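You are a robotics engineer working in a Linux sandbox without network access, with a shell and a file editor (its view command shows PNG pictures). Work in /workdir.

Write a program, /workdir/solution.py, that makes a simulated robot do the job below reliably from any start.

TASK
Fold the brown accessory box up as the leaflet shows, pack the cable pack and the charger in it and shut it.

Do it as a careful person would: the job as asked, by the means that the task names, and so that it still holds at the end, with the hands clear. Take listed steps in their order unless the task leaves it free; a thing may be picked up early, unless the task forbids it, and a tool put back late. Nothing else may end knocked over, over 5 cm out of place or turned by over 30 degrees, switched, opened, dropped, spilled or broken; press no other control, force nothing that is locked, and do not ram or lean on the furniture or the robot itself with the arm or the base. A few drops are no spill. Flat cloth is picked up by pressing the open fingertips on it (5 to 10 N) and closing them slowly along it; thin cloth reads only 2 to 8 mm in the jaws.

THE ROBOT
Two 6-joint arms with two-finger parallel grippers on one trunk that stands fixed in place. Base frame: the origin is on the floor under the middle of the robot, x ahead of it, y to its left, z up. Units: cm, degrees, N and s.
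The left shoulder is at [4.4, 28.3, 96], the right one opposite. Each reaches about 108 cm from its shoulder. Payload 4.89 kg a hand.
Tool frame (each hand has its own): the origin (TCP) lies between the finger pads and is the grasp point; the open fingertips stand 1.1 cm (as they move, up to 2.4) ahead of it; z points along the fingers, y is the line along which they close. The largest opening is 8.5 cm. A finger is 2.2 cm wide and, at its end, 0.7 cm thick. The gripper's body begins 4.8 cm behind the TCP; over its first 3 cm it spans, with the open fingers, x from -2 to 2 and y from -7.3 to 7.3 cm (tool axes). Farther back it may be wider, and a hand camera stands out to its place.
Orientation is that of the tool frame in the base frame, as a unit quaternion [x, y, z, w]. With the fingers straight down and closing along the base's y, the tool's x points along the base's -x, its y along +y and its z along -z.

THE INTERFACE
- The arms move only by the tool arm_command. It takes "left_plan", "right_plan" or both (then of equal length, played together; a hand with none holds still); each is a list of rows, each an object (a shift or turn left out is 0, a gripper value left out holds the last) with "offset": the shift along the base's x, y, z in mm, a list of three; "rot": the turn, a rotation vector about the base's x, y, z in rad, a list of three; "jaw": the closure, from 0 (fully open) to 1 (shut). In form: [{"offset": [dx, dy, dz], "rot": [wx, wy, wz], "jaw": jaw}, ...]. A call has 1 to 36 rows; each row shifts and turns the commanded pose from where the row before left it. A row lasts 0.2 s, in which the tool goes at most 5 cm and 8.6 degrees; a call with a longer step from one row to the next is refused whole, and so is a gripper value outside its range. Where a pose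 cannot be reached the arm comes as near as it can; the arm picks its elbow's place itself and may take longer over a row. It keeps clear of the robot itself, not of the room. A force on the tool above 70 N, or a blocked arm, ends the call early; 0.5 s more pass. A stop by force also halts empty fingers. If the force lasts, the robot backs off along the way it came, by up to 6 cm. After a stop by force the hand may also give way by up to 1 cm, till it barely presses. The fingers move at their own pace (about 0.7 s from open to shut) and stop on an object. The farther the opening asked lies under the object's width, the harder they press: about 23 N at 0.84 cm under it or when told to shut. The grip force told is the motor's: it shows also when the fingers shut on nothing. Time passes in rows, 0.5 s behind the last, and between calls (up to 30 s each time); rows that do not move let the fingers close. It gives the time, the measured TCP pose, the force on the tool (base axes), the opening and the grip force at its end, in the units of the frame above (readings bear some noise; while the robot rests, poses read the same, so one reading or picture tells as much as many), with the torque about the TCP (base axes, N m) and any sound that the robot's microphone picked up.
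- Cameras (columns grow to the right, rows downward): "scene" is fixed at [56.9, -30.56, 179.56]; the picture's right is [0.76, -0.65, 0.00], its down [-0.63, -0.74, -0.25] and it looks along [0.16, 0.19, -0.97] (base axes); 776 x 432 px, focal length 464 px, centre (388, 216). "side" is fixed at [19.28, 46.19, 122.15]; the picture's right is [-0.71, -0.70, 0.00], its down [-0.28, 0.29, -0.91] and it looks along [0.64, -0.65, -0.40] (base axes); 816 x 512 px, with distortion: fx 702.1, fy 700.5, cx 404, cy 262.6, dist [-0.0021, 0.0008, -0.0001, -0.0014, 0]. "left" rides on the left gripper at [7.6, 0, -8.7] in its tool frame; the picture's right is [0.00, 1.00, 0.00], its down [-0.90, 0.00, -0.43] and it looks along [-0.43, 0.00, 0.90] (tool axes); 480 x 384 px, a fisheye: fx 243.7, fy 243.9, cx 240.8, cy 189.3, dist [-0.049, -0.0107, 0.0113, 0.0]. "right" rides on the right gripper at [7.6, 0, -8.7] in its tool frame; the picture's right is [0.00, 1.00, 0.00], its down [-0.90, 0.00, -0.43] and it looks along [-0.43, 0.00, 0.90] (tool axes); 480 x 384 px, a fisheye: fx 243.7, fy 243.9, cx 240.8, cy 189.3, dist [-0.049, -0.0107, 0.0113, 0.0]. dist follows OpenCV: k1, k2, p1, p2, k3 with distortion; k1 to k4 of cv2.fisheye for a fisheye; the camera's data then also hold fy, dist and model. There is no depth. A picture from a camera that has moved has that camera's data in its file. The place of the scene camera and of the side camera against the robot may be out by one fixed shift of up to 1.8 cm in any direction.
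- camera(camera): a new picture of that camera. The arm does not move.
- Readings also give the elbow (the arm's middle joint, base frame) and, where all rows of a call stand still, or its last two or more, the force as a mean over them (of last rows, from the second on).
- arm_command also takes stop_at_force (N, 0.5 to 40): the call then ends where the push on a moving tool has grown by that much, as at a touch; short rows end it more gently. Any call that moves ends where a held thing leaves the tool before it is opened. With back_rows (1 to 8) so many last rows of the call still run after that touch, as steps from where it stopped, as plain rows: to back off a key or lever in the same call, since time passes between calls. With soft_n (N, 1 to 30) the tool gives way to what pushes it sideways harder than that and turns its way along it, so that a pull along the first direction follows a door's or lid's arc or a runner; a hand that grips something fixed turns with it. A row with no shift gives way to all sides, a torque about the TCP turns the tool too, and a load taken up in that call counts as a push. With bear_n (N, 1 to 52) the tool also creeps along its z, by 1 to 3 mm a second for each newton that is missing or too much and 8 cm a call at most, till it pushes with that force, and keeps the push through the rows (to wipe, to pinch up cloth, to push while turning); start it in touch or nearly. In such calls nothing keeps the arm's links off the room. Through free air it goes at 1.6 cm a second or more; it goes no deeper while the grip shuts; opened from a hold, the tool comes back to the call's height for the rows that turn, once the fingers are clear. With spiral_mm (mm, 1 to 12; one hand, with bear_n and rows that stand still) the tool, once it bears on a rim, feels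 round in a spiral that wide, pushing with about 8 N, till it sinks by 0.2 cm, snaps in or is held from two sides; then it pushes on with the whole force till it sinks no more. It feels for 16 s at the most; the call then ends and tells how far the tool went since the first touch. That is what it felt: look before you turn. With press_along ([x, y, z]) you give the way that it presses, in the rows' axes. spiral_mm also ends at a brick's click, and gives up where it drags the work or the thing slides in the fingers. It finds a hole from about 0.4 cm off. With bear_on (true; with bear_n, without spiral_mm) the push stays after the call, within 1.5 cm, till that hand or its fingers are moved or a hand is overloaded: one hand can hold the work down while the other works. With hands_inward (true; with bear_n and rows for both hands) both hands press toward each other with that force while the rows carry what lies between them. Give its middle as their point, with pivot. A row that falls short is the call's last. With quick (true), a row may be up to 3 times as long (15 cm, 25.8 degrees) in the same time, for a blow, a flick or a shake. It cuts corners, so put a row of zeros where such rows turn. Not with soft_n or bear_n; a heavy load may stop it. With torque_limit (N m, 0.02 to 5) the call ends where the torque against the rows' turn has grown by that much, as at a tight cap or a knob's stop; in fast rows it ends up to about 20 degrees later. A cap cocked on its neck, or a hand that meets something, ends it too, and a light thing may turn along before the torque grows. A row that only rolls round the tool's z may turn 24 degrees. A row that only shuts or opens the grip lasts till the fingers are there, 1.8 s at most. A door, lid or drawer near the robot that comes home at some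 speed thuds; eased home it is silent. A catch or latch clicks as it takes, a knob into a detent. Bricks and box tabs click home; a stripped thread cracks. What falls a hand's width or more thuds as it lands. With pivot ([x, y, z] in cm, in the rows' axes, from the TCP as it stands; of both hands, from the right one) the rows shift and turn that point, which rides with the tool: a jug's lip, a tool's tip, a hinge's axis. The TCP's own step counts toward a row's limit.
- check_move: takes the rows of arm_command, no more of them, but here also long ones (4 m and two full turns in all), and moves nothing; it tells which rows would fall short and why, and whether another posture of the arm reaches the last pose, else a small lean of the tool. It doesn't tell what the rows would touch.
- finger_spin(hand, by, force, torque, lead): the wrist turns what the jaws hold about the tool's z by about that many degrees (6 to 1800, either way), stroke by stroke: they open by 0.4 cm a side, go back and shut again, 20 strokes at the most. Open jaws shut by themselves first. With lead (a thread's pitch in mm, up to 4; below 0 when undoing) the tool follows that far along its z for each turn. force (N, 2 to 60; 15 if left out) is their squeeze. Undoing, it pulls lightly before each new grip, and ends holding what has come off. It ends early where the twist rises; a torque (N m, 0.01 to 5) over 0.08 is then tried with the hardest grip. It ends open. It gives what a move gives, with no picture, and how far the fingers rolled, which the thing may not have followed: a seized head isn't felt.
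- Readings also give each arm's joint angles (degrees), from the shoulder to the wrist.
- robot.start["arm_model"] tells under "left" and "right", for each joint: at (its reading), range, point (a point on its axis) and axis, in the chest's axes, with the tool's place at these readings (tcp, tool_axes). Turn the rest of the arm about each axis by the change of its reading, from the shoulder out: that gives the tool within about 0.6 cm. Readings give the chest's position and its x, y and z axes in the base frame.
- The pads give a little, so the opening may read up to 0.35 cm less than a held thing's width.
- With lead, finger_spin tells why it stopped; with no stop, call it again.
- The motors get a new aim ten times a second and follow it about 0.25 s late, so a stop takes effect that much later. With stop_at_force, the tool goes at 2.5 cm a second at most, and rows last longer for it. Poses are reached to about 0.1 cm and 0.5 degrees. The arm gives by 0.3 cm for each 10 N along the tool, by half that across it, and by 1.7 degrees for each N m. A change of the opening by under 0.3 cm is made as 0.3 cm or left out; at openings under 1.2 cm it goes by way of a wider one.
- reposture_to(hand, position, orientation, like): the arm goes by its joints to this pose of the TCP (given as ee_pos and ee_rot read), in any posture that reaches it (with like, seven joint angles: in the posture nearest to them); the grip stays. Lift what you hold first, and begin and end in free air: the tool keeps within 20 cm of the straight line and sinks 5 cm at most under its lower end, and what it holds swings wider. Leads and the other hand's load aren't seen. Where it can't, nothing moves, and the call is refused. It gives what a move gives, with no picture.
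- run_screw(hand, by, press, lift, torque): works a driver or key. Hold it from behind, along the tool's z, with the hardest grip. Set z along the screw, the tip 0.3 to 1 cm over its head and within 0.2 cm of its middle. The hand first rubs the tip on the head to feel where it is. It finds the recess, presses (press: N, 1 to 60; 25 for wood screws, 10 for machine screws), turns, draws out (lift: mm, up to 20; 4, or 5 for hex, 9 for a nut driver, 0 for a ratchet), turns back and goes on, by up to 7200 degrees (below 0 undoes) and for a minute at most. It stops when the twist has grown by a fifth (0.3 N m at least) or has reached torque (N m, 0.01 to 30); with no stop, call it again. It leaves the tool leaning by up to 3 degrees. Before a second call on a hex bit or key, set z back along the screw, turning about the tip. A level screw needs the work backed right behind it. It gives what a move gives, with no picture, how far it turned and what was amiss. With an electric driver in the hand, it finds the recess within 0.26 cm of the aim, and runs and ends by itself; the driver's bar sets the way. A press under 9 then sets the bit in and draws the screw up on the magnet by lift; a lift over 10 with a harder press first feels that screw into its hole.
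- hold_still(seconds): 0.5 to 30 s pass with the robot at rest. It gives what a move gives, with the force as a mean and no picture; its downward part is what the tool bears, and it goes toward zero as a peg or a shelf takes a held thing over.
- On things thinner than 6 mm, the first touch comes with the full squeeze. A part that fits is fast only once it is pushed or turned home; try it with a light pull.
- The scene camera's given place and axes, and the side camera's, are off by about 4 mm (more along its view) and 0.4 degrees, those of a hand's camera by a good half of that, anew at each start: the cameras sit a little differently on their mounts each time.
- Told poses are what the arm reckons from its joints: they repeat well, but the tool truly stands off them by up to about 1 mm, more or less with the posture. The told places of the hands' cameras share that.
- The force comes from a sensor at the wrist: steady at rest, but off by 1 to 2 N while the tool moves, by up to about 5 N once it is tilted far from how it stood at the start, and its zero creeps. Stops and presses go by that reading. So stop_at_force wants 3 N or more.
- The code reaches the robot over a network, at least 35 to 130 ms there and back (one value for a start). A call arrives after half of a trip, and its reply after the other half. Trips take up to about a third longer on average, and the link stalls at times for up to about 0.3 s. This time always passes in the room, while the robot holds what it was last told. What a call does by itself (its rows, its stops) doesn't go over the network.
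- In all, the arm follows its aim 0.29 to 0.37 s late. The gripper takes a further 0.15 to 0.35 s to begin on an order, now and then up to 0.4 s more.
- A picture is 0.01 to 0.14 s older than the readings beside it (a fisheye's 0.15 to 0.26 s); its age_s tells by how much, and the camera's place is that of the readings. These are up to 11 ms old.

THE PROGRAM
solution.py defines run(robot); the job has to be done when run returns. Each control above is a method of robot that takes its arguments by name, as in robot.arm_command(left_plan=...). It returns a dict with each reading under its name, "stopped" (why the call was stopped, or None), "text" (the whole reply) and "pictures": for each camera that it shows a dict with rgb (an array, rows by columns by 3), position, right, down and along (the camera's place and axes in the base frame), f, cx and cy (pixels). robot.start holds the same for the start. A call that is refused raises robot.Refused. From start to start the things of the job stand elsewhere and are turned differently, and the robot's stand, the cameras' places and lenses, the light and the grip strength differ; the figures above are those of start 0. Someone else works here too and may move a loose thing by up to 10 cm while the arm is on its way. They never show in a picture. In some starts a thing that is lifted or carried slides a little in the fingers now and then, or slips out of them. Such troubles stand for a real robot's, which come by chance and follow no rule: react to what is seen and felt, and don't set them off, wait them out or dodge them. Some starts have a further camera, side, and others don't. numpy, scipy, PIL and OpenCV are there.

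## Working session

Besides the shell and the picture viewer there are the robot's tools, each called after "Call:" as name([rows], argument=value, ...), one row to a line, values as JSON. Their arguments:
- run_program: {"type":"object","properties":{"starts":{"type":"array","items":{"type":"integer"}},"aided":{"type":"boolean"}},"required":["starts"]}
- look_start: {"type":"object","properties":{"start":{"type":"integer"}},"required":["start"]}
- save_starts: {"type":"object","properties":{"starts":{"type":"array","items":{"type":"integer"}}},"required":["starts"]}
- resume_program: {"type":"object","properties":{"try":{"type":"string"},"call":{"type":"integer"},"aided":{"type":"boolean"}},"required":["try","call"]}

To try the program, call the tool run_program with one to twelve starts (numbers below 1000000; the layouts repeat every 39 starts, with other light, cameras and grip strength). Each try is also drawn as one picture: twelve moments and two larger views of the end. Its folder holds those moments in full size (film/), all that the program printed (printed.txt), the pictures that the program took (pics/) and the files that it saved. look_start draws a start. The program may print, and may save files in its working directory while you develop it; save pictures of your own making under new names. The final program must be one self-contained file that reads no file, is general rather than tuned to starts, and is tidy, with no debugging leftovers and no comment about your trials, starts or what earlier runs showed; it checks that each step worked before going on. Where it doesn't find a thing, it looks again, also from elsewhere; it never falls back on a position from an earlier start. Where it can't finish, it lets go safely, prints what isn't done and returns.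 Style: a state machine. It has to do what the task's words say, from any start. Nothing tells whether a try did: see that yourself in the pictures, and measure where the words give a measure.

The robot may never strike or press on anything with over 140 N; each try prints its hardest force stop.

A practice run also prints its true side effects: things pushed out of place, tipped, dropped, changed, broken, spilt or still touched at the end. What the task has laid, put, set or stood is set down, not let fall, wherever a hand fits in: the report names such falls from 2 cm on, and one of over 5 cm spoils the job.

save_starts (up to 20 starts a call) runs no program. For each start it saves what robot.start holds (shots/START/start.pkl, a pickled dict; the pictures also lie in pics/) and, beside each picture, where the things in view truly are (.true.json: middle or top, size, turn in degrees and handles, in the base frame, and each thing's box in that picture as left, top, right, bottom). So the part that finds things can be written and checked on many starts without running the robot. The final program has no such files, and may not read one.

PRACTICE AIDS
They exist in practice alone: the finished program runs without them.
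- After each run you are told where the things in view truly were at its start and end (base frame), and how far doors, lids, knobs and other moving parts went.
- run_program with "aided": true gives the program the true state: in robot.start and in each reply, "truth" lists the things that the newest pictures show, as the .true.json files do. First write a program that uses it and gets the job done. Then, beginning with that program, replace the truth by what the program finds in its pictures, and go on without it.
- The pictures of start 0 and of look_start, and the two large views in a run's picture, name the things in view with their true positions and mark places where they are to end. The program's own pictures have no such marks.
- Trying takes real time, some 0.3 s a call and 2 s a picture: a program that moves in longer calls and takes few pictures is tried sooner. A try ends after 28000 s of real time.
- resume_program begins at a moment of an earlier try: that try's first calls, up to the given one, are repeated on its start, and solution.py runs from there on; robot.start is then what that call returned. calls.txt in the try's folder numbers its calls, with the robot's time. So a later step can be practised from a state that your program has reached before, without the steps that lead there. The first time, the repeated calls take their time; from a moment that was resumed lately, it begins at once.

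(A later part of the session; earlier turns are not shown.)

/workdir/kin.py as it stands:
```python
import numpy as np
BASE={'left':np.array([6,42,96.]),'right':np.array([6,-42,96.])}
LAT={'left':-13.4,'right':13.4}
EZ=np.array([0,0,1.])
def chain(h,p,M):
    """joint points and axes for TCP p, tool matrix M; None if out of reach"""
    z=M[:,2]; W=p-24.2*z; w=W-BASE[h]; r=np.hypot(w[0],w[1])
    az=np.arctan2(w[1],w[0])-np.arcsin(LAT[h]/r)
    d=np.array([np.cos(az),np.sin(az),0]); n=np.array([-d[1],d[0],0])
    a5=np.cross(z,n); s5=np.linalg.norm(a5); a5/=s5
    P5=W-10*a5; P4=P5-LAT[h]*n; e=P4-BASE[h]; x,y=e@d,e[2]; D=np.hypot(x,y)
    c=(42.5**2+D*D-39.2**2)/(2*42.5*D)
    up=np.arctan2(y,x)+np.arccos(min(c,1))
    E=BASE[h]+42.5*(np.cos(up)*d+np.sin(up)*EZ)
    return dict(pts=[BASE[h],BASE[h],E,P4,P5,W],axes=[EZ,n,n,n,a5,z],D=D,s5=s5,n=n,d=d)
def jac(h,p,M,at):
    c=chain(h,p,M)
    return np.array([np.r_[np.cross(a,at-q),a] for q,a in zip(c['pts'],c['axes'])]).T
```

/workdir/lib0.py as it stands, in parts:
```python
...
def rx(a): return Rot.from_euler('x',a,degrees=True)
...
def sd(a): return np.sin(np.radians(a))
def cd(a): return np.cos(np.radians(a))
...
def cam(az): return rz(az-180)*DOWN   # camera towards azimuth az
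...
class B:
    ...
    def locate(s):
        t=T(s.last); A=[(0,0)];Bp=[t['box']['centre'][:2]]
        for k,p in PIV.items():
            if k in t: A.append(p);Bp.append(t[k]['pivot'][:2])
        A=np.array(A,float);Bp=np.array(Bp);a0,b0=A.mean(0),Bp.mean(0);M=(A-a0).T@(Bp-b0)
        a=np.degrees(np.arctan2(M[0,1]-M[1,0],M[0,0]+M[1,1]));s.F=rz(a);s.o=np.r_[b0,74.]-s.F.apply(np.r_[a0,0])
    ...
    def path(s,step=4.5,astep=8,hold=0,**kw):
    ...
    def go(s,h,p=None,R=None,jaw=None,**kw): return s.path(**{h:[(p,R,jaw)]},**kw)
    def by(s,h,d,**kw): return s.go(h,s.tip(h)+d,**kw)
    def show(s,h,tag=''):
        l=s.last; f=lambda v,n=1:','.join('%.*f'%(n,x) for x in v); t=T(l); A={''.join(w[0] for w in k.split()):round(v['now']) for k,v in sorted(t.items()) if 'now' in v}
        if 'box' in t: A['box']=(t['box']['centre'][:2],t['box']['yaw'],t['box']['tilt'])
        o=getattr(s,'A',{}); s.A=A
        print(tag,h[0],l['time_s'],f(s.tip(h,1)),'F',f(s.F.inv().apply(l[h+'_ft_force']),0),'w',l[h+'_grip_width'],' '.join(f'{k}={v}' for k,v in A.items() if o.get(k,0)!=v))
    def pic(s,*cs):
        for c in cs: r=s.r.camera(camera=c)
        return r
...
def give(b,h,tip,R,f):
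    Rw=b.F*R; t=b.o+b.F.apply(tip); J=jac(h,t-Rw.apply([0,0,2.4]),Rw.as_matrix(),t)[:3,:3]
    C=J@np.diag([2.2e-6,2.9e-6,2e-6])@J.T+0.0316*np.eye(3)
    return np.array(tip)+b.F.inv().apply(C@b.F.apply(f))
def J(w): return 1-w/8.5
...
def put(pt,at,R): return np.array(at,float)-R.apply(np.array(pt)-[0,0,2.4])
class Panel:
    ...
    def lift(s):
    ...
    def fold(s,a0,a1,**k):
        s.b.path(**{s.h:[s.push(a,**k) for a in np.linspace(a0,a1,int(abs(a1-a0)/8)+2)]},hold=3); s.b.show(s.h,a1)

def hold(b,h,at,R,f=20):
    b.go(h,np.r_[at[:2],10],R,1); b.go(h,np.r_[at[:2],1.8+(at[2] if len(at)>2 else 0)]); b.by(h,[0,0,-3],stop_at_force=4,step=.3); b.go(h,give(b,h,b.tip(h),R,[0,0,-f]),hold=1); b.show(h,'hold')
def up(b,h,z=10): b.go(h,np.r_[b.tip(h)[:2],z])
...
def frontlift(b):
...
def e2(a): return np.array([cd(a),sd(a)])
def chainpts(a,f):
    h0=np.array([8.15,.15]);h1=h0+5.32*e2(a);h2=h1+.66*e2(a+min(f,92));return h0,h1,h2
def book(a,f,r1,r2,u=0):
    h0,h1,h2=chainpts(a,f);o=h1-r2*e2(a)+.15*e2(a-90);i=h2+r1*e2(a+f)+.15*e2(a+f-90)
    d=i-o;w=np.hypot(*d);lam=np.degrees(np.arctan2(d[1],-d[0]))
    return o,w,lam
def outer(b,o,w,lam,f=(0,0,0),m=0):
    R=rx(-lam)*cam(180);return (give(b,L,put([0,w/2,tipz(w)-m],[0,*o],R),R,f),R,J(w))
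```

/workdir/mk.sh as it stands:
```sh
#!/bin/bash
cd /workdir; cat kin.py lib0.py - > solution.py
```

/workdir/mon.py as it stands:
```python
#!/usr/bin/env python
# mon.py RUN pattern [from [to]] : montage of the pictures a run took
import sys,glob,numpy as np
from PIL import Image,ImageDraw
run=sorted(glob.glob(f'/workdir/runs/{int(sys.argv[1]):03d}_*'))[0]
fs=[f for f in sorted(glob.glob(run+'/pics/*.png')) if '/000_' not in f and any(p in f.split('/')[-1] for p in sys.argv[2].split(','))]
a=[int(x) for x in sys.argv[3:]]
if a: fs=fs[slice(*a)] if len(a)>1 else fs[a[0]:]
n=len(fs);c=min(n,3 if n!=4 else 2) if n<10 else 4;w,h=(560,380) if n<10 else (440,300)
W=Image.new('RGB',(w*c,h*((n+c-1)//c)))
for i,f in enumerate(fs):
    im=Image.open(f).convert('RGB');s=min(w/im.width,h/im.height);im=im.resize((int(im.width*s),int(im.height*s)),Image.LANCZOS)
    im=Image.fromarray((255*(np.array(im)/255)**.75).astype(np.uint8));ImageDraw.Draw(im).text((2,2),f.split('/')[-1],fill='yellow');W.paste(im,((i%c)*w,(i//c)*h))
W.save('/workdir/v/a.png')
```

View /workdir/v/a.png

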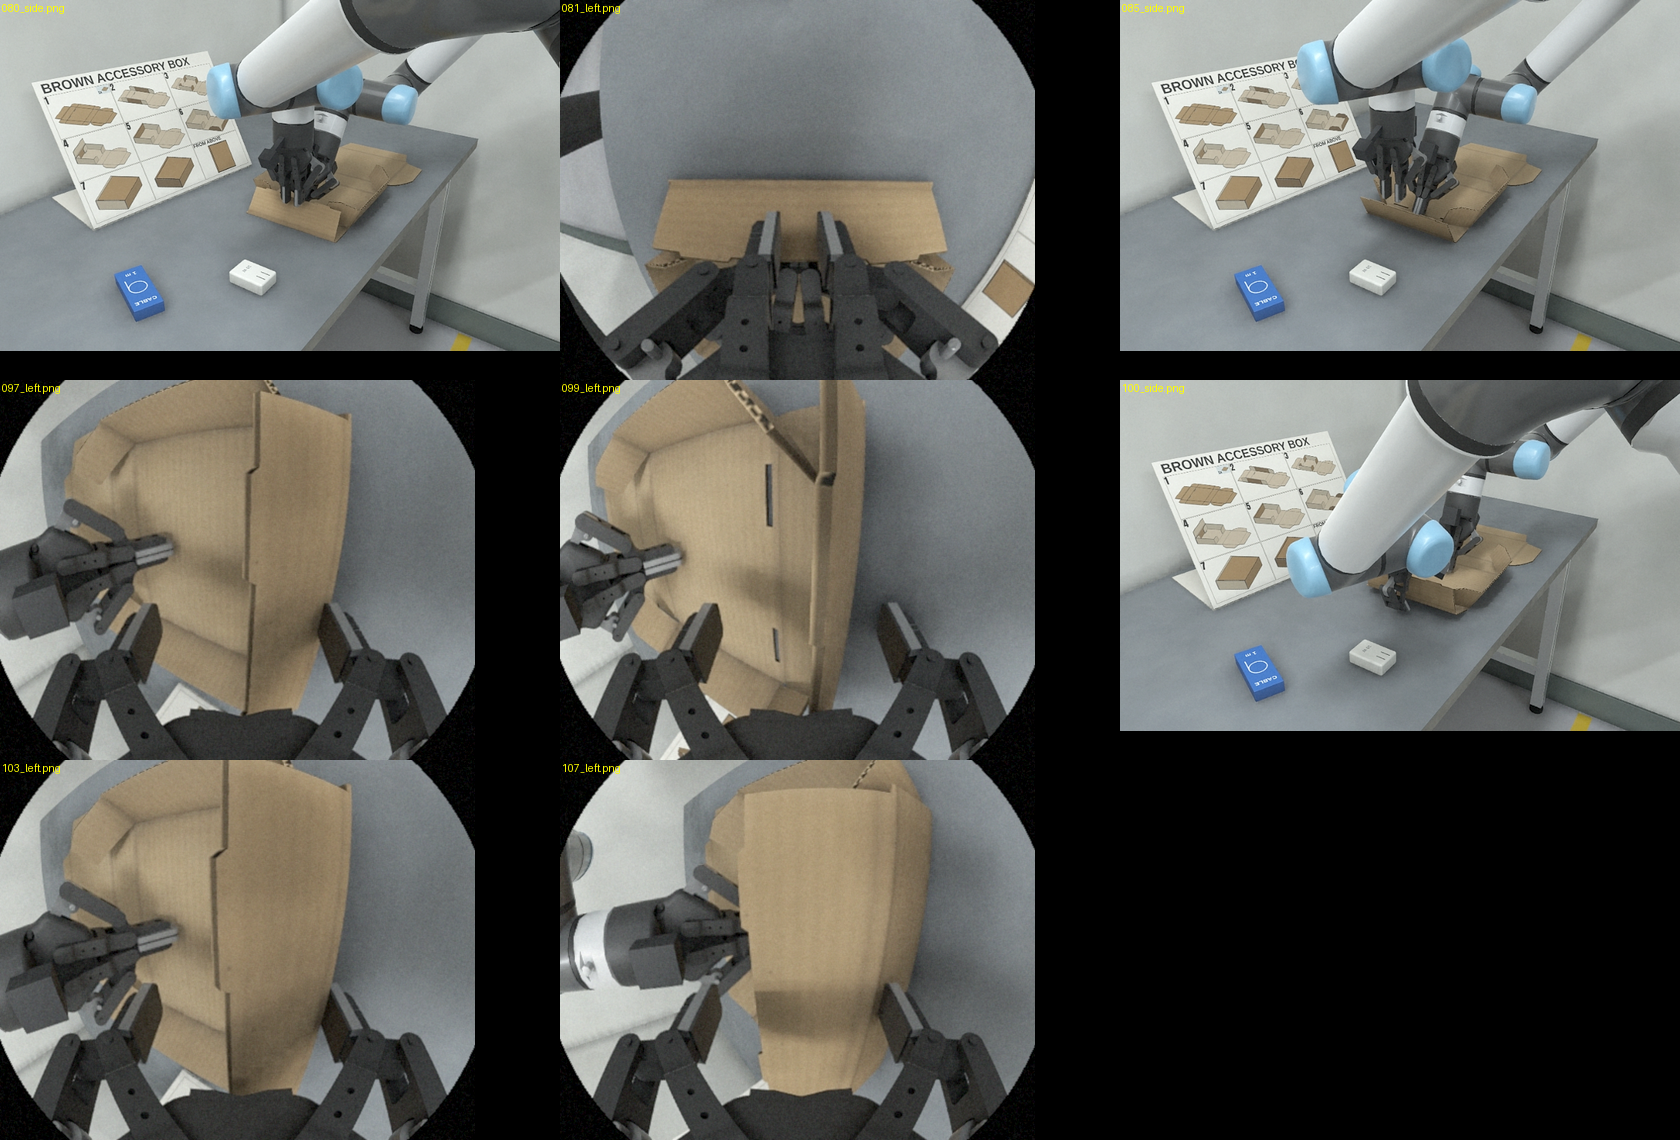

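```bash
cd /workdir && for r in 007 008 009; do echo == $r; sed -n '/^def run/,$p' runs/${r}_start32/solution.py | cut -c1-200; cat runs/${r}_start32/printed.txt | sed 's/cmd \[[^]]*\] //; s/(\[[^)]*)//' | cut -c1-150 | tail -28; done
```

```text
== 007
def run(robot):
    b=B(robot); b.locate()
    RL=rx(-15)*ry(15)*cam(90);RR=rz(3)*cam(180)
    b.path(left=[([5,4,12],RL,1)],right=[([-18,2,12],RR,J(2))])
    b.path(left=[([5,4,2],)],right=[([-18,2,1.5],)])
    b.go(L,[5,4,.85]);b.go(L,give(b,L,[5,4,.8],RL,[0,0,-22]),hold=2); b.show(L)
    c1=[-1.1,-1.7,2.4];c2=[-1.1,1.7,2.4]
    def edge(a,v): return np.array([-10.15-5.32*cd(a)-.15*sd(a),v,.15+5.32*sd(a)-.15*cd(a)])
    b.go(R_,put(c1,edge(0,0)+[-.5,0,0],RR)); b.go(R_,put(c1,edge(0,0),RR),hold=2); b.show(R_)
    def st(pt,at,R,f,tag):
        b.go(R_,give(b,R_,put(pt,at,R),R,f),R,hold=3); b.show(R_,tag)
    st(c1,edge(0,0),RR,[10,0,-1],0)
    st(c1,edge(3,0),rx(-4)*RR,[10,0,.5],3)
    st(c1,edge(6,0),rx(-8)*RR,[10,0,1],6)
    st(c1,edge(6,0),rx(-8)*cam(180),[10,0,1],6)
    R2=rz(-3)*rx(-8)*cam(180); c2=[-1.1,1.7,2.0]
    for a in (6,10,14,18,24,30,40,50):
        st(c2,edge(a,3.4),R2,[9,0,1 if a<35 else -2],a)
    b.pic('side','right')
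    for a in (45,40,35,30,25,20,15):
        st(c2,edge(a,3.4),R2,[2,0,0],a)
    b.by(R_,[-2,0,0],hold=3); b.show(R_,'rel')
    b.go(R_,hold=30); b.show(R_,'rel')
 l t 6.7 at [4.99 4.08 0.62] F [-0.6 -0.2 18.5] w 0.0  
 r t 9.0 at [-16.74   1.68   0.02] F [-0.1 -0.4  1.9] w 1.98  
0 r t 10.6 at [-16.62   1.71   0.05] F [-8.2  0.3  2.7] w 1.98  
3 r t 12.1 at [-16.59   1.65   0.14] F [-8.2 -0.1  0.1] w 1.98  rs=1.9
6 r t 13.6 at [-16.57   1.65   0.27] F [-6.5 -0.1 -1.1] w 1.98  rs=4.4
6 r t 15.1 at [-16.52   1.7    0.25] F [-7.6  0.  -0.6] w 1.98  rs=4.1
6 r t 16.7 at [-16.57   1.78   0.36] F [-5.   0.4 -1.7] w 1.98  rs=5.5
10 r t 18.2 at [-16.51   1.75   0.72] F [-7.5  0.  -2.1] w 1.98  rs=9.4
14 r t 19.7 at [-16.48   1.74   1.03] F [-6.5 -0.8 -3. ] w 1.98  rs=12.9
18 r t 21.2 at [-16.41   1.73   1.32] F [-5.8  0.3 -3.4] w 1.98  rs=16.1
24 r t 22.8 at [-16.23   1.77   1.92] F [-6.5 -0.3 -2.4] w 1.98  rs=22.7
30 r t 24.3 at [-15.98   1.75   2.45] F [-5.3 -0.2 -1.9] w 1.98  rs=29
40 r t 25.8 at [-15.49   1.76   3.21] F [-6.7 -1.6  0. ] w 1.94  rs=38.9
50 r t 27.3 at [-14.85   1.76   3.9 ] F [-6.2 -0.2  1. ] w 1.98  rs=49.1
45 r t 29.1 at [-15.23   1.73   3.62] F [-2.4  0.5 -1.4] w 1.98  rs=43.6
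40 r t 30.6 at [-15.52   1.78   3.32] F [-1.4 -0.8 -0.7] w 1.98  rs=38.9
35 r t 32.1 at [-15.8    1.76   2.91] F [-1.8  0.4 -0.7] w 1.98  rs=33.6
30 r t 33.7 at [-15.99   1.76   2.53] F [-1.9  0.6  1. ] w 1.98  rs=29
25 r t 35.2 at [-16.2    1.74   2.11] F [-0.9  0.1  0.9] w 1.98  rs=23.8
20 r t 36.7 at [-16.32   1.79   1.68] F [ 0.4 -0.3  0.8] w 1.98  rs=20.3
15 r t 38.3 at [-16.53   1.76   1.22] F [0.6 0.  0.4] w 1.98  rs=20.3
rel r t 39.8 at [-18.44   1.72   1.23] F [ 0.8 -0.2 -0.1] w 1.98  rs=20.3
rel r t 46.7 at [-18.44   1.72   1.23] F [ 0.9 -0.3 -0.3] w 1.98  rs=20.3
== 008
def run(robot):
    b=B(robot); b.locate()
    c=[-1.1,0,2.4]
    def face(a,r): return np.array([-10.15-r*cd(a)-.15*sd(a),0,.15+r*sd(a)-.15*cd(a)])
    def pose(a):
        lean=np.interp(a,[70,100],[25,10]); R=ry(-lean)*cam(180)
        if a<65: 
            m=np.interp(a,[20,45,65],[.6,.6,1.3]); return (put([-1.1,0,2.4-m],face(a,5.32)+[.15,0,0],R),R)
        return (put(c,face(a,4),R),R)
    p,R=pose(20); b.go(R_,p+[-1,0,0.2],R)
    cur=20
    for top in (70,90,110,130,150):
        b.path(right=[pose(a) for a in range(cur,top+1,5)],hold=3); b.show(R_,top)
        if top==110: b.pic('side','left','right')
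        b.path(right=[pose(top-10)],hold=3); b.show(R_,top-10)
        cur=top-50
        b.path(right=[pose(a) for a in range(top-15,cur-1,-5)],hold=3); b.show(R_,cur)
    b.go(R_,hold=35); b.show(R_,'rel')
    b.last=robot.hold_still(seconds=30); b.show(R_,'rel')
70 r t 51.8 at [-12.89   0.05   3.4 ] F [-4.7  0.4 -1.3] w 1.98  rs=66.4
60 r t 53.3 at [-13.34   0.03   3.15] F [-0.7  1.4 -3.7] w 1.98  rs=60.5
20 r t 56.3 at [-15.82   0.04   0.84] F [-0.2  0.4 -0.4] w 1.98  rs=32.1
90 r t 60.6 at [-11.58   0.06   3.81] F [-3.2  0.3 -2.1] w 1.98  rs=86.5
80 r t 62.1 at [-12.15  -0.01   3.7 ] F [-1.9  1.2 -0.3] w 2.01  rs=77.8
40 r t 65.1 at [-14.97  -0.02   2.48] F [ 0.4  0.1 -0.3] w 1.98  rs=43.4
110 r t 69.4 at [-10.17   0.01   3.77] F [-4.4  0.3  0. ] w 1.98  rs=107.1
100 r t 71.3 at [-10.84  -0.01   3.89] F [-2.1 -1.  -0.8] w 1.98  rs=97.3
60 r t 74.2 at [-13.38   0.     3.19] F [-0.3  0.  -1.2] w 1.98  rs=60.6
130 r t 78.5 at [-8.98  0.03  3.26] F [-2.8  0.   2.2] w 1.98  rs=126.1
120 r t 80.0 at [-9.45  0.02  3.55] F [-1.8  1.3  0.2] w 1.98  rs=117.9
80 r t 83.0 at [-12.12   0.02   3.7 ] F [-1.1 -0.5 -0.1] w 1.98  rs=78
150 r t 87.3 at [-8.07  0.04  2.43] F [-8.4 -1.9  8.2] w 2.01  rbe=-19 rfe=-19 rs=143.5
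140 r t 88.8 at [-8.37  0.02  2.79] F [-1.4 -0.4  2.4] w 1.98  rbe=-8.6 rfe=-8.6 rs=137.4
100 r t 91.8 at [-10.79  -0.01   3.94] F [-1.   0.  -0.8] w 1.98  rbe=-5.7 rfe=-5.7 rs=97.9
rel r t 99.7 at [-10.78  -0.01   3.94] F [-1.1 -0.1 -0.3] w 1.98  rbe=-5.7 rfe=-5.7 rs=98
rel r t 130.3 at [-10.78  -0.01   3.95] F [-1.  -0.3 -0.3] w 1.98  rbe=-5.7 rfe=-5.7 rs=98
== 009
def run(robot):
    b=B(robot); b.locate()
    b.by(R_,[-6,0,0],hold=3); b.show(R_,'rel')
    b.by(R_,[0,0,6]); b.by(L,[0,0,8])
    b.go(R_,[-18,-23,10])
    RL=rx(-25)*ry(10)*cam(90)
    b.p[L]=np.array(b.last['left_ee_pos'])
    b.go(L,[2,-18,3],RL); b.by(L,[0,0,-3],stop_at_force=4,step=.3); b.go(L,give(b,L,b.tip(L),RL,[0,0,-20]),hold=2); b.show(L)
    b.last=dict(b.last,truth=b.pic('scene')['truth'])
    w=Panel(b,R_,(-9.7,-23),0,4.55); w.lift()
    c=70
    for top in (100,140,160,175,175):
        w.fold(c,top); c=top/2-15; w.fold(top,c,f=0)
        if top==175: b.pic('side')
    w.fold(c,175,f=6); robot.hold_still(seconds=20); w.fold(175,130,f=0);w.fold(130,c,f=0)
    b.last=robot.hold_still(seconds=30); b.show(R_,'rel')
rel r t 132.0 at [-16.85   0.01   3.97] F [ 0.3  0.1 -1. ] w 1.98  rbe=-5.7 rfe=-5.7 rs=77.4
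  >> stopped in row 10 (left hand): the force on the tool changed by as much as was asked; the commanded pose now lies on the row's line, as far along
 l t 141.8 at [  1.95 -17.96   0.78] F [ 0.3 -1.6 19.8] w 0.0  rbe=-5.7 rfe=-5.7 rs=77.4
lift r t 149.5 at [-12.24 -22.97   2.68] F [-4.7  1.  -0.4] w 1.98  rbe=-5.7 rfe=-5.7 rlw=65.3 rs=77.4
100 r t 151.8 at [-10.36 -22.98   3.15] F [-4.5 -0.2 -1.4] w 1.98  rbe=-5.7 rfe=-5.7 rlw=99.8 rs=77.4
35.0 r t 155.2 at [-13.5  -23.     1.46] F [-0.2  1.   0.1] w 1.98  rbe=-5.7 rfe=-5.7 rlw=51.3 rs=77.4
140 r t 159.5 at [ -8.3  -22.96   2.2 ] F [-3.6 -0.4  1.1] w 1.98  rbe=-5.7 rfe=-5.7 rlw=140.5 rs=77.4
55.0 r t 163.3 at [-12.72 -22.99   2.31] F [ 0.   0.3 -0.8] w 1.98  rbe=-5.7 rfe=-5.7 rlw=74.1 rs=77.4
160 r t 167.6 at [ -7.61 -22.93   1.3 ] F [-2.3  0.3  2.8] w 1.98  rbe=-5.7 rfe=-5.7 rlw=160.9 rs=77.4
65.0 r t 171.5 at [-12.24 -22.95   2.67] F [ 1.   0.1 -1.5] w 1.98  rbe=-5.7 rfe=-5.7 rlw=85.9 rs=77.4
175 r t 175.9 at [ -7.5  -22.96   0.8 ] F [-3.9  0.7  7.4] w 1.98  rbe=-5.7 rfe=-5.7 rlw=172 rs=77.4
72.5 r t 180.0 at [-11.85 -22.95   2.79] F [ 0.4  0.1 -0.3] w 1.98  rbe=-5.7 rfe=-5.7 rlw=95.3 rs=77.4
175 r t 184.3 at [ -7.58 -22.97   0.78] F [-3.9 -0.3  9.2] w 1.98  rbe=-5.7 rfe=-5.7 rlw=172 rs=77.4
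72.5 r t 188.4 at [-11.87 -22.97   2.83] F [ 0.3  0.1 -0.3] w 1.98  rbe=-5.7 rfe=-5.7 rlw=99.2 rs=77.4
175 r t 192.7 at [ -7.57 -23.     0.76] F [-4.8 -0.2 12.6] w 1.98  rbe=-5.7 rfe=-5.7 rlw=172 rs=77.4
130 r t 216.0 at [ -8.8  -23.01   2.55] F [-0.5  0.4 -0.2] w 1.98  rbe=-5.6 rfe=-5.7 rlw=129.7 rs=77.4
72.5 r t 219.1 at [-11.92 -22.98   2.75] F [-0.  -1.  -1.2] w 1.98  rbe=-5.6 rfe=-5.7 rlw=103.6 rs=77.4
rel r t 249.7 at [-11.92 -22.98   2.75] F [ 0.  -0.6 -0.8] w 1.98  rbe=-5.6 rfe=-5.7 rlw=103.6 rs=77.4
```

```bash
cd /workdir && grep -n " 19.3" runs/011_start19/calls.txt; ./mk.sh <<'E'
def run(robot):
    b=B(robot); b.locate(); su=-1
    w=Panel(b,R_,(su*10.15,-4),90+su*90,5.32,su>0); c=136
    for top in(145,152,160,168,174):
        w.fold(c,top,f=6); c=top
    b.pic('left','side')
    w.fold(c,70,f=0); b.by(R_,[su*2.5,0,0]); up(b,R_); b.show(R_)
    su=1; w=Panel(b,R_,(su*10.15,-4),90+su*90,5.32,su>0); w.lift(); w.fold(90,136); w.fold(136,60,f=0)
    for t in(3,10,30,30):
        w.fold(60,136); robot.hold_still(seconds=t); w.fold(136,60,f=0)
E
```

```text
11:11 19.3 s arm_command
```

Call:
resume_program(try="runs/011_start19", call=11, aided=true)

```text
start 19: the program ran to its end; ended at 153 s after 28 calls; force stops 0; side effects: ab box is still touched; picture: runs/017_start19/film.png
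truly, at the start (base frame, cm): brown accessory box middle [67.8, -17.6, 74.1], turned -178.0 degrees; cable pack middle [75.3, 26.3, 75.0], turned 67.0 degrees; brown accessory box inside top [67.8, -17.7, 74.3], turned -178.0 degrees; charger middle [62.7, 13.4, 75.1], turned 91.0 degrees; brown accessory box lid middle [68.5, -38.7, 74.1], turned to 0.0 degrees (shut 90.0, open 0.0); brown accessory box back wall middle [68.2, -28.4, 74.1], turned to -0.0 degrees (shut 90.0, open 0.0); brown accessory box lid flap middle [68.9, -48.5, 74.1], turned to 0.0 degrees (shut 90.0, open 0.0); brown accessory box right lid wing middle [56.8, -39.4, 74.1], turned to 0.0 degrees (shut 90.0, open 0.0); brown accessory box left lid wing middle [80.3, -38.6, 74.1], turned to 0.0 degrees (shut 90.0, open 0.0); brown accessory box right back ear middle [55.4, -28.8, 74.1], turned to 0.0 degrees (shut 90.0, open 0.0); brown accessory box left back ear middle [80.9, -27.8, 74.1], turned to 0.0 degrees (shut 90.0, open 0.0); brown accessory box right side middle [54.9, -18.0, 74.1], turned to 0.0 degrees (shut 90.0, open 0.0); brown accessory box left side middle [80.6, -17.1, 74.1], turned to 0.0 degrees (shut 90.0, open 0.0); brown accessory box inner wall middle [67.1, -0.8, 74.1], turned to -0.0 degrees (shut 90.0, open 0.0); brown accessory box wall top middle [67.2, -3.8, 74.1], turned to -0.0 degrees (shut 90.0, open 0.0); brown accessory box front wall middle [67.3, -6.7, 74.1], turned to -0.0 degrees (shut 90.0, open 0.0)
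truly, at the end (base frame, cm): brown accessory box middle [67.7, -17.6, 74.1], turned -178.0 degrees; cable pack middle [75.3, 26.3, 75.0], turned 67.0 degrees; brown accessory box inside top [67.7, -17.7, 74.3], turned -178.0 degrees; charger middle [62.7, 13.4, 75.1], turned 91.0 degrees; brown accessory box left side middle [78.3, -17.2, 76.8], turned to 80.4 degrees (shut 90.0, open 0.0); brown accessory box front wall middle [67.3, -6.8, 74.2], turned to 0.0 degrees (shut 90.0, open 0.0); brown accessory box left back ear middle [78.7, -27.9, 76.8], turned to -1.3 degrees (shut 90.0, open 0.0); brown accessory box wall top middle [67.2, -3.8, 74.2], turned to -0.0 degrees (shut 90.0, open 0.0); brown accessory box right side middle [57.8, -17.9, 76.8], turned to 94.5 degrees (shut 90.0, open 0.0); brown accessory box left front ear middle [78.0, -6.5, 76.8], turned to -1.3 degrees (shut 90.0, open 0.0); brown accessory box inner wall middle [67.1, -0.8, 74.2], turned to -0.0 degrees (shut 90.0, open 0.0); brown accessory box right front ear middle [55.4, -8.0, 76.9], turned to -42.2 degrees (shut 90.0, open 0.0); brown accessory box back wall middle [68.1, -28.4, 74.1], turned to 0.0 degrees (shut 90.0, open 0.0); brown accessory box right back ear middle [56.2, -28.0, 76.9], turned to -42.2 degrees (shut 90.0, open 0.0); brown accessory box left lid wing middle [80.2, -38.6, 74.2], turned to 0.0 degrees (shut 90.0, open 0.0); brown accessory box lid middle [68.4, -38.7, 74.1], turned to -0.0 degrees (shut 90.0, open 0.0)
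truly, parts that move: brown accessory box lid turns from 90 (shut) to 0 (open) degrees: 0 at the start, 0 to 0 on the way, -0 at the end; brown accessory box back wall turns from 90 (shut) to 0 (open) degrees: -0 at the start, -0 to -0 on the way, 0 at the end; brown accessory box lid flap turns from 90 (shut) to 0 (open) degrees: 0 at the start, 0 to 0 on the way, 0 at the end; brown accessory box right lid wing turns from 90 (shut) to 0 (open) degrees: 0 at the start, 0 to 0 on the way, 0 at the end; brown accessory box left lid wing turns from 90 (shut) to 0 (open) degrees: 0 at the start, 0 to 0 on the way, 0 at the end; brown accessory box right back ear turns from 90 (shut) to 0 (open) degrees: 0 at the start, -78.9 to 0 on the way, -42.2 at the end; brown accessory box left back ear turns from 90 (shut) to 0 (open) degrees: 0 at the start, -1.7 to 0 on the way, -1.3 at the end; brown accessory box right side turns from 90 (shut) to 0 (open) degrees: 0 at the start, 0 to 161.7 on the way, 94.5 at the end
145 r 21.2 -8.0,-4.0,2.8 F -5,1,9 w 2.07 rbe=-18 rfe=-18 rs=143 box=([67.8, -17.6], -178.0, 0)
152 r 22.8 -7.8,-4.0,2.5 F -7,1,12 w 2.07 rbe=-30 rfe=-30 rs=148
160 r 24.6 -7.4,-4.0,1.9 F -2,3,9 w 2.07 rbe=-66 rfe=-66 rs=157
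168 r 27.4 -7.3,-4.0,1.7 F -6,2,17 w 2.03 rbe=-77 rfe=-78 rs=161
174 r 29.0 -7.3,-4.0,1.6 F -9,-1,26 w 2.07 rbe=-79 rfe=-79 rs=162
70 r 33.4 -12.8,-4.0,4.0 F 0,0,0 w 1.99 rbe=-42 rfe=-42 rs=94
 r 35.3 -15.3,-4.0,10.0 F 0,1,0 w 1.99 
lift r 44.0 11.3,-3.9,4.3 F 4,-0,1 w 1.99 ls=90 box=([67.7, -17.6], -178.0, 0)
136 r 46.6 8.4,-4.0,3.2 F 4,1,3 w 1.99 ls=134
60 r 50.1 13.5,-4.0,3.7 F -0,-0,1 w 1.99 ls=70
136 r 53.5 8.4,-4.0,3.1 F 4,-1,2 w 1.99 lbe=-1 lfe=-1 ls=135
60 r 60.5 13.4,-4.0,3.7 F -0,-0,0 w 1.99 ls=78
136 r 64.0 8.4,-3.9,3.1 F 3,0,3 w 1.99 ls=135
60 r 78.0 13.5,-3.9,3.7 F -0,0,0 w 1.99 ls=80
136 r 81.4 8.3,-3.9,3.1 F 3,-1,3 w 1.99 lbe=-2 lfe=-2 ls=135
60 r 115.5 13.5,-4.0,3.7 F 0,-0,1 w 1.99 lbe=-1 lfe=-1 ls=80
136 r 118.9 8.4,-3.9,3.1 F 3,1,2 w 1.99 ls=135
60 r 152.9 13.4,-3.9,3.7 F -0,-0,0 w 1.99 ls=80
```

```bash
cd /workdir && cat >> lib0.py <<'E'
def ear2(b,h,su,sv,top=149,z=2.2):
    def P(e):
        r=4.2;o=.15+1.1*abs(sd(e))+1.3*abs(cd(e))
        return np.array([su*(10.15-r*sd(e)+o*cd(e)),sv*(7.81+r*cd(e)+o*sd(e)),z])
    b.go(h,P(-65)+[0,0,6],cam(180-90*sv),1)
    b.go(h,P(-65),stop_at_force=5,step=.5)
    b.path(**{h:[(P(e),) for e in np.linspace(-65,top,18)]},hold=2); b.show(h,'ear'); b.r.hold_still(seconds=6)
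    b.path(**{h:[(P(e),) for e in np.linspace(top,70,8)]+[(P(70)+[0,0,6],)]}); b.show(h,'ear')
def over(b,a,f,r=4.2,F=5,lean=0):
    h0,h1,h2=chainpts(a,f); p=h2+r*e2(a+f)+.15*e2(a+f-90); R=rx(-lean)*cam(90)
    x=np.interp(a+f+lean,[172,188],[-1.1,1.1])
    return (give(b,L,put([x,0,2.4],[0,*p],R),R,[0,*(F*e2(a+f+90))]),R)
E
./mk.sh <<'E'
def run(robot):
    b=B(robot); b.locate()
    for su in(-1,1):
        w=Panel(b,R_,(su*10.15,-4),90+su*90,5.32,su>0)
        if su>0: w.lift(); w.fold(90,136)
        w.fold(136,158,f=8); robot.hold_still(seconds=6); w.fold(158,85,f=0); b.by(R_,[su*1.5,0,0]); up(b,R_); b.show(R_)
    for su in(1,-1): ear2(b,R_,su,-1)
    up(b,L); b.go(L,[0,15,10],cam(90))
    hold(b,R_,[0,-3],rx(25)*cam(270),22)
    for su in(1,-1): ear2(b,L,su,1)
    b.go(L,[0,10,12],cam(90)); b.pic('left','side')
    s=frontlift(b)
    b.path(left=[over(b,a,8,3.8,2,15) for a in(75,83,90)],step=.6); b.show(L)
    for f in(20,40,60,80,90,100,110,120):
        b.path(left=[over(b,91,f,3.8,6,np.interp(f,[20,70],[15,0]))],step=.4); b.show(L,f)
    b.pic('left','side')
E
```

```text
(no output)
```

Call:
resume_program(try="runs/011_start19", call=11, aided=true)

```text
start 19: the program ran to its end; ended at 167 s after 59 calls; force stops 0; side effects: ab box is still touched; ab box inner is still touched; picture: runs/018_start19/film.png
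truly, at the start (base frame, cm): brown accessory box middle [67.8, -17.6, 74.1], turned -178.0 degrees; cable pack middle [75.3, 26.3, 75.0], turned 67.0 degrees; brown accessory box inside top [67.8, -17.7, 74.3], turned -178.0 degrees; charger middle [62.7, 13.4, 75.1], turned 91.0 degrees; brown accessory box lid middle [68.5, -38.7, 74.1], turned to 0.0 degrees (shut 90.0, open 0.0); brown accessory box back wall middle [68.2, -28.4, 74.1], turned to -0.0 degrees (shut 90.0, open 0.0); brown accessory box lid flap middle [68.9, -48.5, 74.1], turned to 0.0 degrees (shut 90.0, open 0.0); brown accessory box right lid wing middle [56.8, -39.4, 74.1], turned to 0.0 degrees (shut 90.0, open 0.0); brown accessory box left lid wing middle [80.3, -38.6, 74.1], turned to 0.0 degrees (shut 90.0, open 0.0); brown accessory box right back ear middle [55.4, -28.8, 74.1], turned to 0.0 degrees (shut 90.0, open 0.0); brown accessory box left back ear middle [80.9, -27.8, 74.1], turned to 0.0 degrees (shut 90.0, open 0.0); brown accessory box right side middle [54.9, -18.0, 74.1], turned to 0.0 degrees (shut 90.0, open 0.0); brown accessory box left side middle [80.6, -17.1, 74.1], turned to 0.0 degrees (shut 90.0, open 0.0); brown accessory box inner wall middle [67.1, -0.8, 74.1], turned to -0.0 degrees (shut 90.0, open 0.0); brown accessory box wall top middle [67.2, -3.8, 74.1], turned to -0.0 degrees (shut 90.0, open 0.0); brown accessory box front wall middle [67.3, -6.7, 74.1], turned to -0.0 degrees (shut 90.0, open 0.0)
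truly, at the end (base frame, cm): brown accessory box middle [68.5, -17.1, 74.1], turned -175.0 degrees; cable pack middle [75.3, 26.3, 75.0], turned 67.0 degrees; brown accessory box inside top [68.6, -17.3, 74.3], turned -175.0 degrees; charger middle [62.7, 13.4, 75.1], turned 91.0 degrees; brown accessory box inner wall middle [68.0, -11.8, 78.3], turned to 61.1 degrees (shut 90.0, open 0.0); brown accessory box wall top middle [67.8, -9.4, 79.6], turned to 61.9 degrees (shut 90.0, open 0.0); brown accessory box front wall middle [67.8, -9.0, 76.8], turned to 90.6 degrees (shut 90.0, open 0.0); brown accessory box back wall middle [69.5, -27.9, 74.1], turned to 0.0 degrees (shut 90.0, open 0.0); brown accessory box right back ear middle [61.9, -25.7, 77.0], turned to 88.1 degrees (shut 90.0, open 0.0); brown accessory box right front ear middle [60.5, -10.2, 77.0], turned to 94.2 degrees (shut 90.0, open 0.0); brown accessory box left back ear middle [76.7, -24.5, 77.0], turned to 84.8 degrees (shut 90.0, open 0.0); brown accessory box right side middle [58.3, -18.1, 76.8], turned to 86.1 degrees (shut 90.0, open 0.0); brown accessory box left side middle [78.8, -16.1, 76.8], turned to 86.1 degrees (shut 90.0, open 0.0); brown accessory box lid middle [70.5, -38.1, 74.2], turned to -0.0 degrees (shut 90.0, open 0.0); brown accessory box right lid wing middle [58.8, -39.6, 74.2], turned to 0.1 degrees (shut 90.0, open 0.0); brown accessory box left lid wing middle [82.2, -37.4, 74.2], turned to 0.1 degrees (shut 90.0, open 0.0)
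truly, parts that move: brown accessory box lid turns from 90 (shut) to 0 (open) degrees: 0 at the start, 0 to 0 on the way, -0 at the end; brown accessory box back wall turns from 90 (shut) to 0 (open) degrees: -0 at the start, -0 to -0 on the way, 0 at the end; brown accessory box lid flap turns from 90 (shut) to 0 (open) degrees: 0 at the start, 0 to 0 on the way, 0 at the end; brown accessory box right lid wing turns from 90 (shut) to 0 (open) degrees: 0 at the start, 0 to 0.1 on the way, 0.1 at the end; brown accessory box left lid wing turns from 90 (shut) to 0 (open) degrees: 0 at the start, 0 to 0.1 on the way, 0.1 at the end; brown accessory box right back ear turns from 90 (shut) to 0 (open) degrees: 0 at the start, -66.8 to 150.5 on the way, 88.1 at the end; brown accessory box left back ear turns from 90 (shut) to 0 (open) degrees: 0 at the start, -63.2 to 144.9 on the way, 84.8 at the end; brown accessory box right side turns from 90 (shut) to 0 (open) degrees: 0 at the start, 0 to 157.3 on the way, 86.1 at the end
158 r 21.4 -7.5,-4.0,2.2 F -5,1,14 w 2.07 rbe=-49 rfe=-49 rs=153 box=([67.8, -17.6], -178.0, 0)
85 r 31.4 -11.8,-4.0,4.2 F 1,1,0 w 2.03 rbe=-36 rfe=-36 rs=92
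 r 33.2 -13.4,-4.0,10.0 F 0,0,-0 w 2.03 
lift r 41.8 11.3,-4.0,4.4 F 4,0,2 w 2.03 ls=90 box=([67.7, -17.6], -178.0, 0)
136 r 44.4 8.4,-4.0,3.2 F 1,-0,4 w 2.03 ls=134
158 r 46.5 7.7,-4.0,2.4 F 7,0,15 w 2.07 lbe=-32 lfe=-32 ls=148
85 r 56.5 11.7,-4.0,4.3 F -0,0,-0 w 2.03 lbe=-33 lfe=-33 ls=92
 r 59.2 13.3,-4.0,10.0 F 0,-1,-0 w 2.03 
ear r 69.9 6.4,-5.2,2.2 F -0,-1,0 w 0.0 lbe=145 ls=87
ear r 79.1 6.7,-10.8,8.1 F -0,-0,-1 w 0.0 lbe=85 ls=85
ear r 88.6 -6.4,-5.1,2.2 F 0,-0,0 w 0.0 fw=1 ls=86 rbe=150 rs=83 box=([68.5, -16.7], -175.0, 0)
ear r 97.8 -6.8,-10.7,8.2 F -0,0,-0 w 0.0 rbe=88 rs=82
hold r 105.6 0.0,-3.0,0.7 F 0,-1,22 w 0.0 
ear l 115.9 6.5,5.3,2.3 F -1,1,1 w 0.0 fw=0 lfe=147 ls=87
ear l 125.1 6.9,10.9,8.2 F -0,-0,1 w 0.0 lfe=87 ls=85
ear l 134.4 -6.3,5.3,2.2 F 1,0,1 w 0.0 rfe=150 rs=86
ear l 143.6 -6.7,10.9,8.2 F 0,0,0 w 0.0 rfe=88 rs=84
 l 153.7 0.1,12.5,8.7 F 1,2,2 w 1.99 fw=64 iw=8 wt=13 box=([68.5, -17.1], -175.0, 0)
 l 155.9 0.1,8.8,9.7 F 1,2,2 w 1.99 fw=89 iw=6 lfe=89 rfe=89 wt=11
20 l 157.4 0.1,7.7,9.3 F 2,4,2 w 1.99 fw=91 iw=10 lfe=94 rfe=93 wt=17
40 l 159.0 0.1,6.4,8.6 F 1,5,2 w 1.99 iw=13 lfe=103 rfe=102 wt=33
60 l 160.7 0.0,5.4,7.6 F 2,3,3 w 2.03 iw=12 wt=53
80 l 162.1 0.1,4.9,6.3 F 1,4,6 w 1.99 iw=19 lfe=102 ls=84 rfe=101 wt=64
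90 l 163.5 0.1,3.7,5.7 F -0,7,11 w 1.99 iw=28 ls=85 rfe=102 rs=85 wt=63
100 l 164.8 0.1,2.8,5.1 F 1,4,10 w 1.99 iw=48 lfe=101 rfe=100 wt=54
110 l 165.8 0.0,2.9,4.0 F 2,0,3 w 1.99 iw=57 lfe=94 ls=86 rfe=94 rs=86 wt=59
120 l 166.8 0.0,3.1,3.5 F 0,-0,5 w 1.99 iw=61 wt=62
```

```bash
cd /workdir && python mon.py 18 side,left; cat runs/018_start19/printed.txt | head -12; tail -14 runs/018_start19/calls.txt
```

```text
158 r 21.4 -7.5,-4.0,2.2 F -5,1,14 w 2.07 rbe=-49 rfe=-49 rs=153 box=([67.8, -17.6], -178.0, 0)
85 r 31.4 -11.8,-4.0,4.2 F 1,1,0 w 2.03 rbe=-36 rfe=-36 rs=92
 r 33.2 -13.4,-4.0,10.0 F 0,0,-0 w 2.03 
lift r 41.8 11.3,-4.0,4.4 F 4,0,2 w 2.03 ls=90 box=([67.7, -17.6], -178.0, 0)
136 r 44.4 8.4,-4.0,3.2 F 1,-0,4 w 2.03 ls=134
158 r 46.5 7.7,-4.0,2.4 F 7,0,15 w 2.07 lbe=-32 lfe=-32 ls=148
85 r 56.5 11.7,-4.0,4.3 F -0,0,-0 w 2.03 lbe=-33 lfe=-33 ls=92
 r 59.2 13.3,-4.0,10.0 F 0,-1,-0 w 2.03 
ear r 69.9 6.4,-5.2,2.2 F -0,-1,0 w 0.0 lbe=145 ls=87
ear r 79.1 6.7,-10.8,8.1 F -0,-0,-1 w 0.0 lbe=85 ls=85
ear r 88.6 -6.4,-5.1,2.2 F 0,-0,0 w 0.0 fw=1 ls=86 rbe=150 rs=83 box=([68.5, -16.7], -175.0, 0)
ear r 97.8 -6.8,-10.7,8.2 F -0,0,-0 w 0.0 rbe=88 rs=82
57 147.1 s arm_command
58 147.9 s arm_command
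59 153.7 s arm_command
60 155.9 s arm_command
61 157.4 s arm_command
62 159.0 s arm_command
63 160.7 s arm_command
64 162.1 s arm_command
65 163.5 s arm_command
66 164.8 s arm_command
67 165.8 s arm_command
68 166.8 s arm_command
69 166.9 s camera
70 167.0 s camera
```

View /workdir/v/a.png

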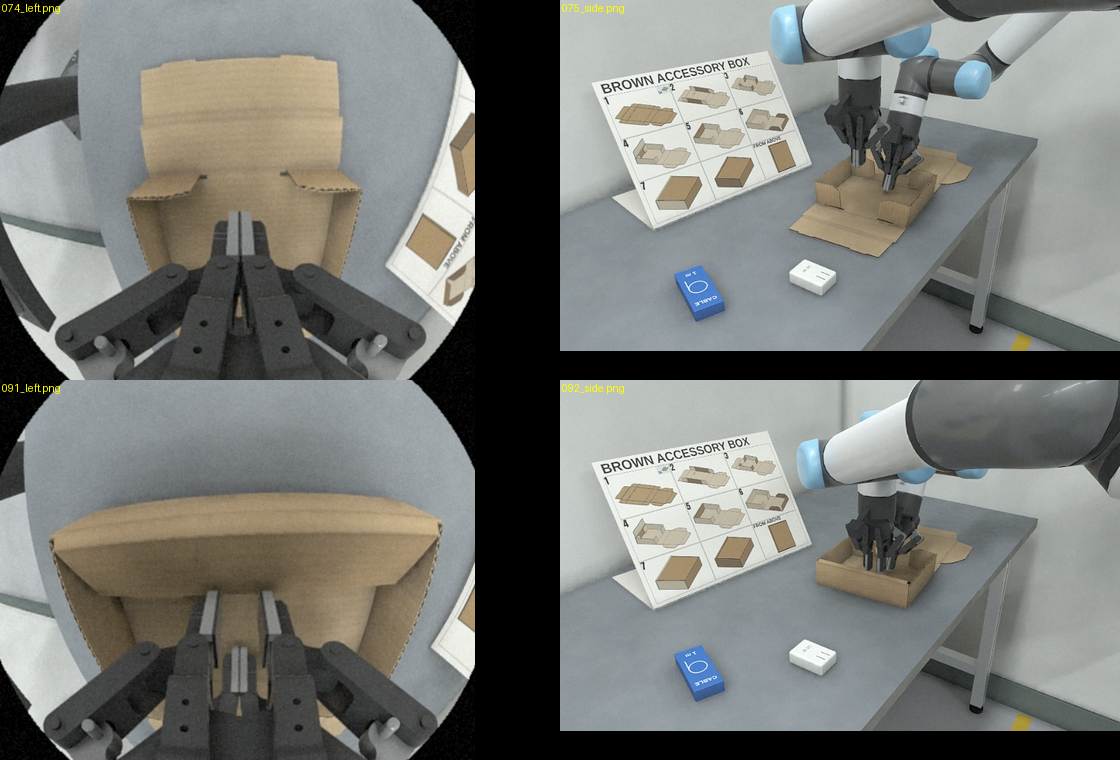

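```bash
cd /workdir && sed -i 's/h2=h1+.66\*e2(a+min(f,92))/h2=h1+.66*e2(a+np.interp(f,[0,70,120,180],[0,60,62,85]))/' lib0.py && ./mk.sh <<'E'
def run(robot):
    b=B(robot); b.locate()
    for f in(130,140):
        b.path(left=[over(b,91,f,4.0,6)],step=.4); b.show(L,f)
    robot.hold_still(seconds=6)
    b.path(left=[([0,3,7],),([0,5,11],)],step=.8); b.show(L,'rel'); b.pic('left','side')
    w=8.4
    b.go(L,[0,10,14],cam(180),0)
    b.path(left=[outer(b,(15,9),w,30),outer(b,(13.5,3.5),w,30)]); b.show(L)
    for a,r,lam in((60,1.5,30),(75,1.5,30),(90,1.5,35)):
        o,_,_=book(a,80,4,r); b.path(left=[outer(b,o,w,lam,[0,-8,0])],step=.5); b.show(L,a)
    b.pic('left')
    o,w,lam=book(90,90,3.6,1.5); b.path(left=[outer(b,o,w,35,[0,-8,0])],step=.3,hold=2); b.show(L,'over'); b.pic('left')
    for a,f,r1,r2 in((90,95,3.6,1.5),(90,110,3.6,2),(90,125,3.5,2.5),(90,140,3.3,3),(90,155,3.2,3.2),(90,168,3.2,3.2),(90,180,3.2,3.2)):
        o,w,lam=book(a,f,r1,r2); b.path(left=[outer(b,o,w,lam,[0,-2,-4*sd(f)])],step=.3,astep=4,hold=2); b.show(L,(f,round(float(w),1),round(lam)))
        if f in(125,155,180): b.pic('left')
    b.go(L,jaw=J(.3),hold=3); b.show(L,'sq'); b.go(L,jaw=J(4),hold=3); b.show(L,'open'); b.pic('left','side')
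E
```

```text
(no output)
```

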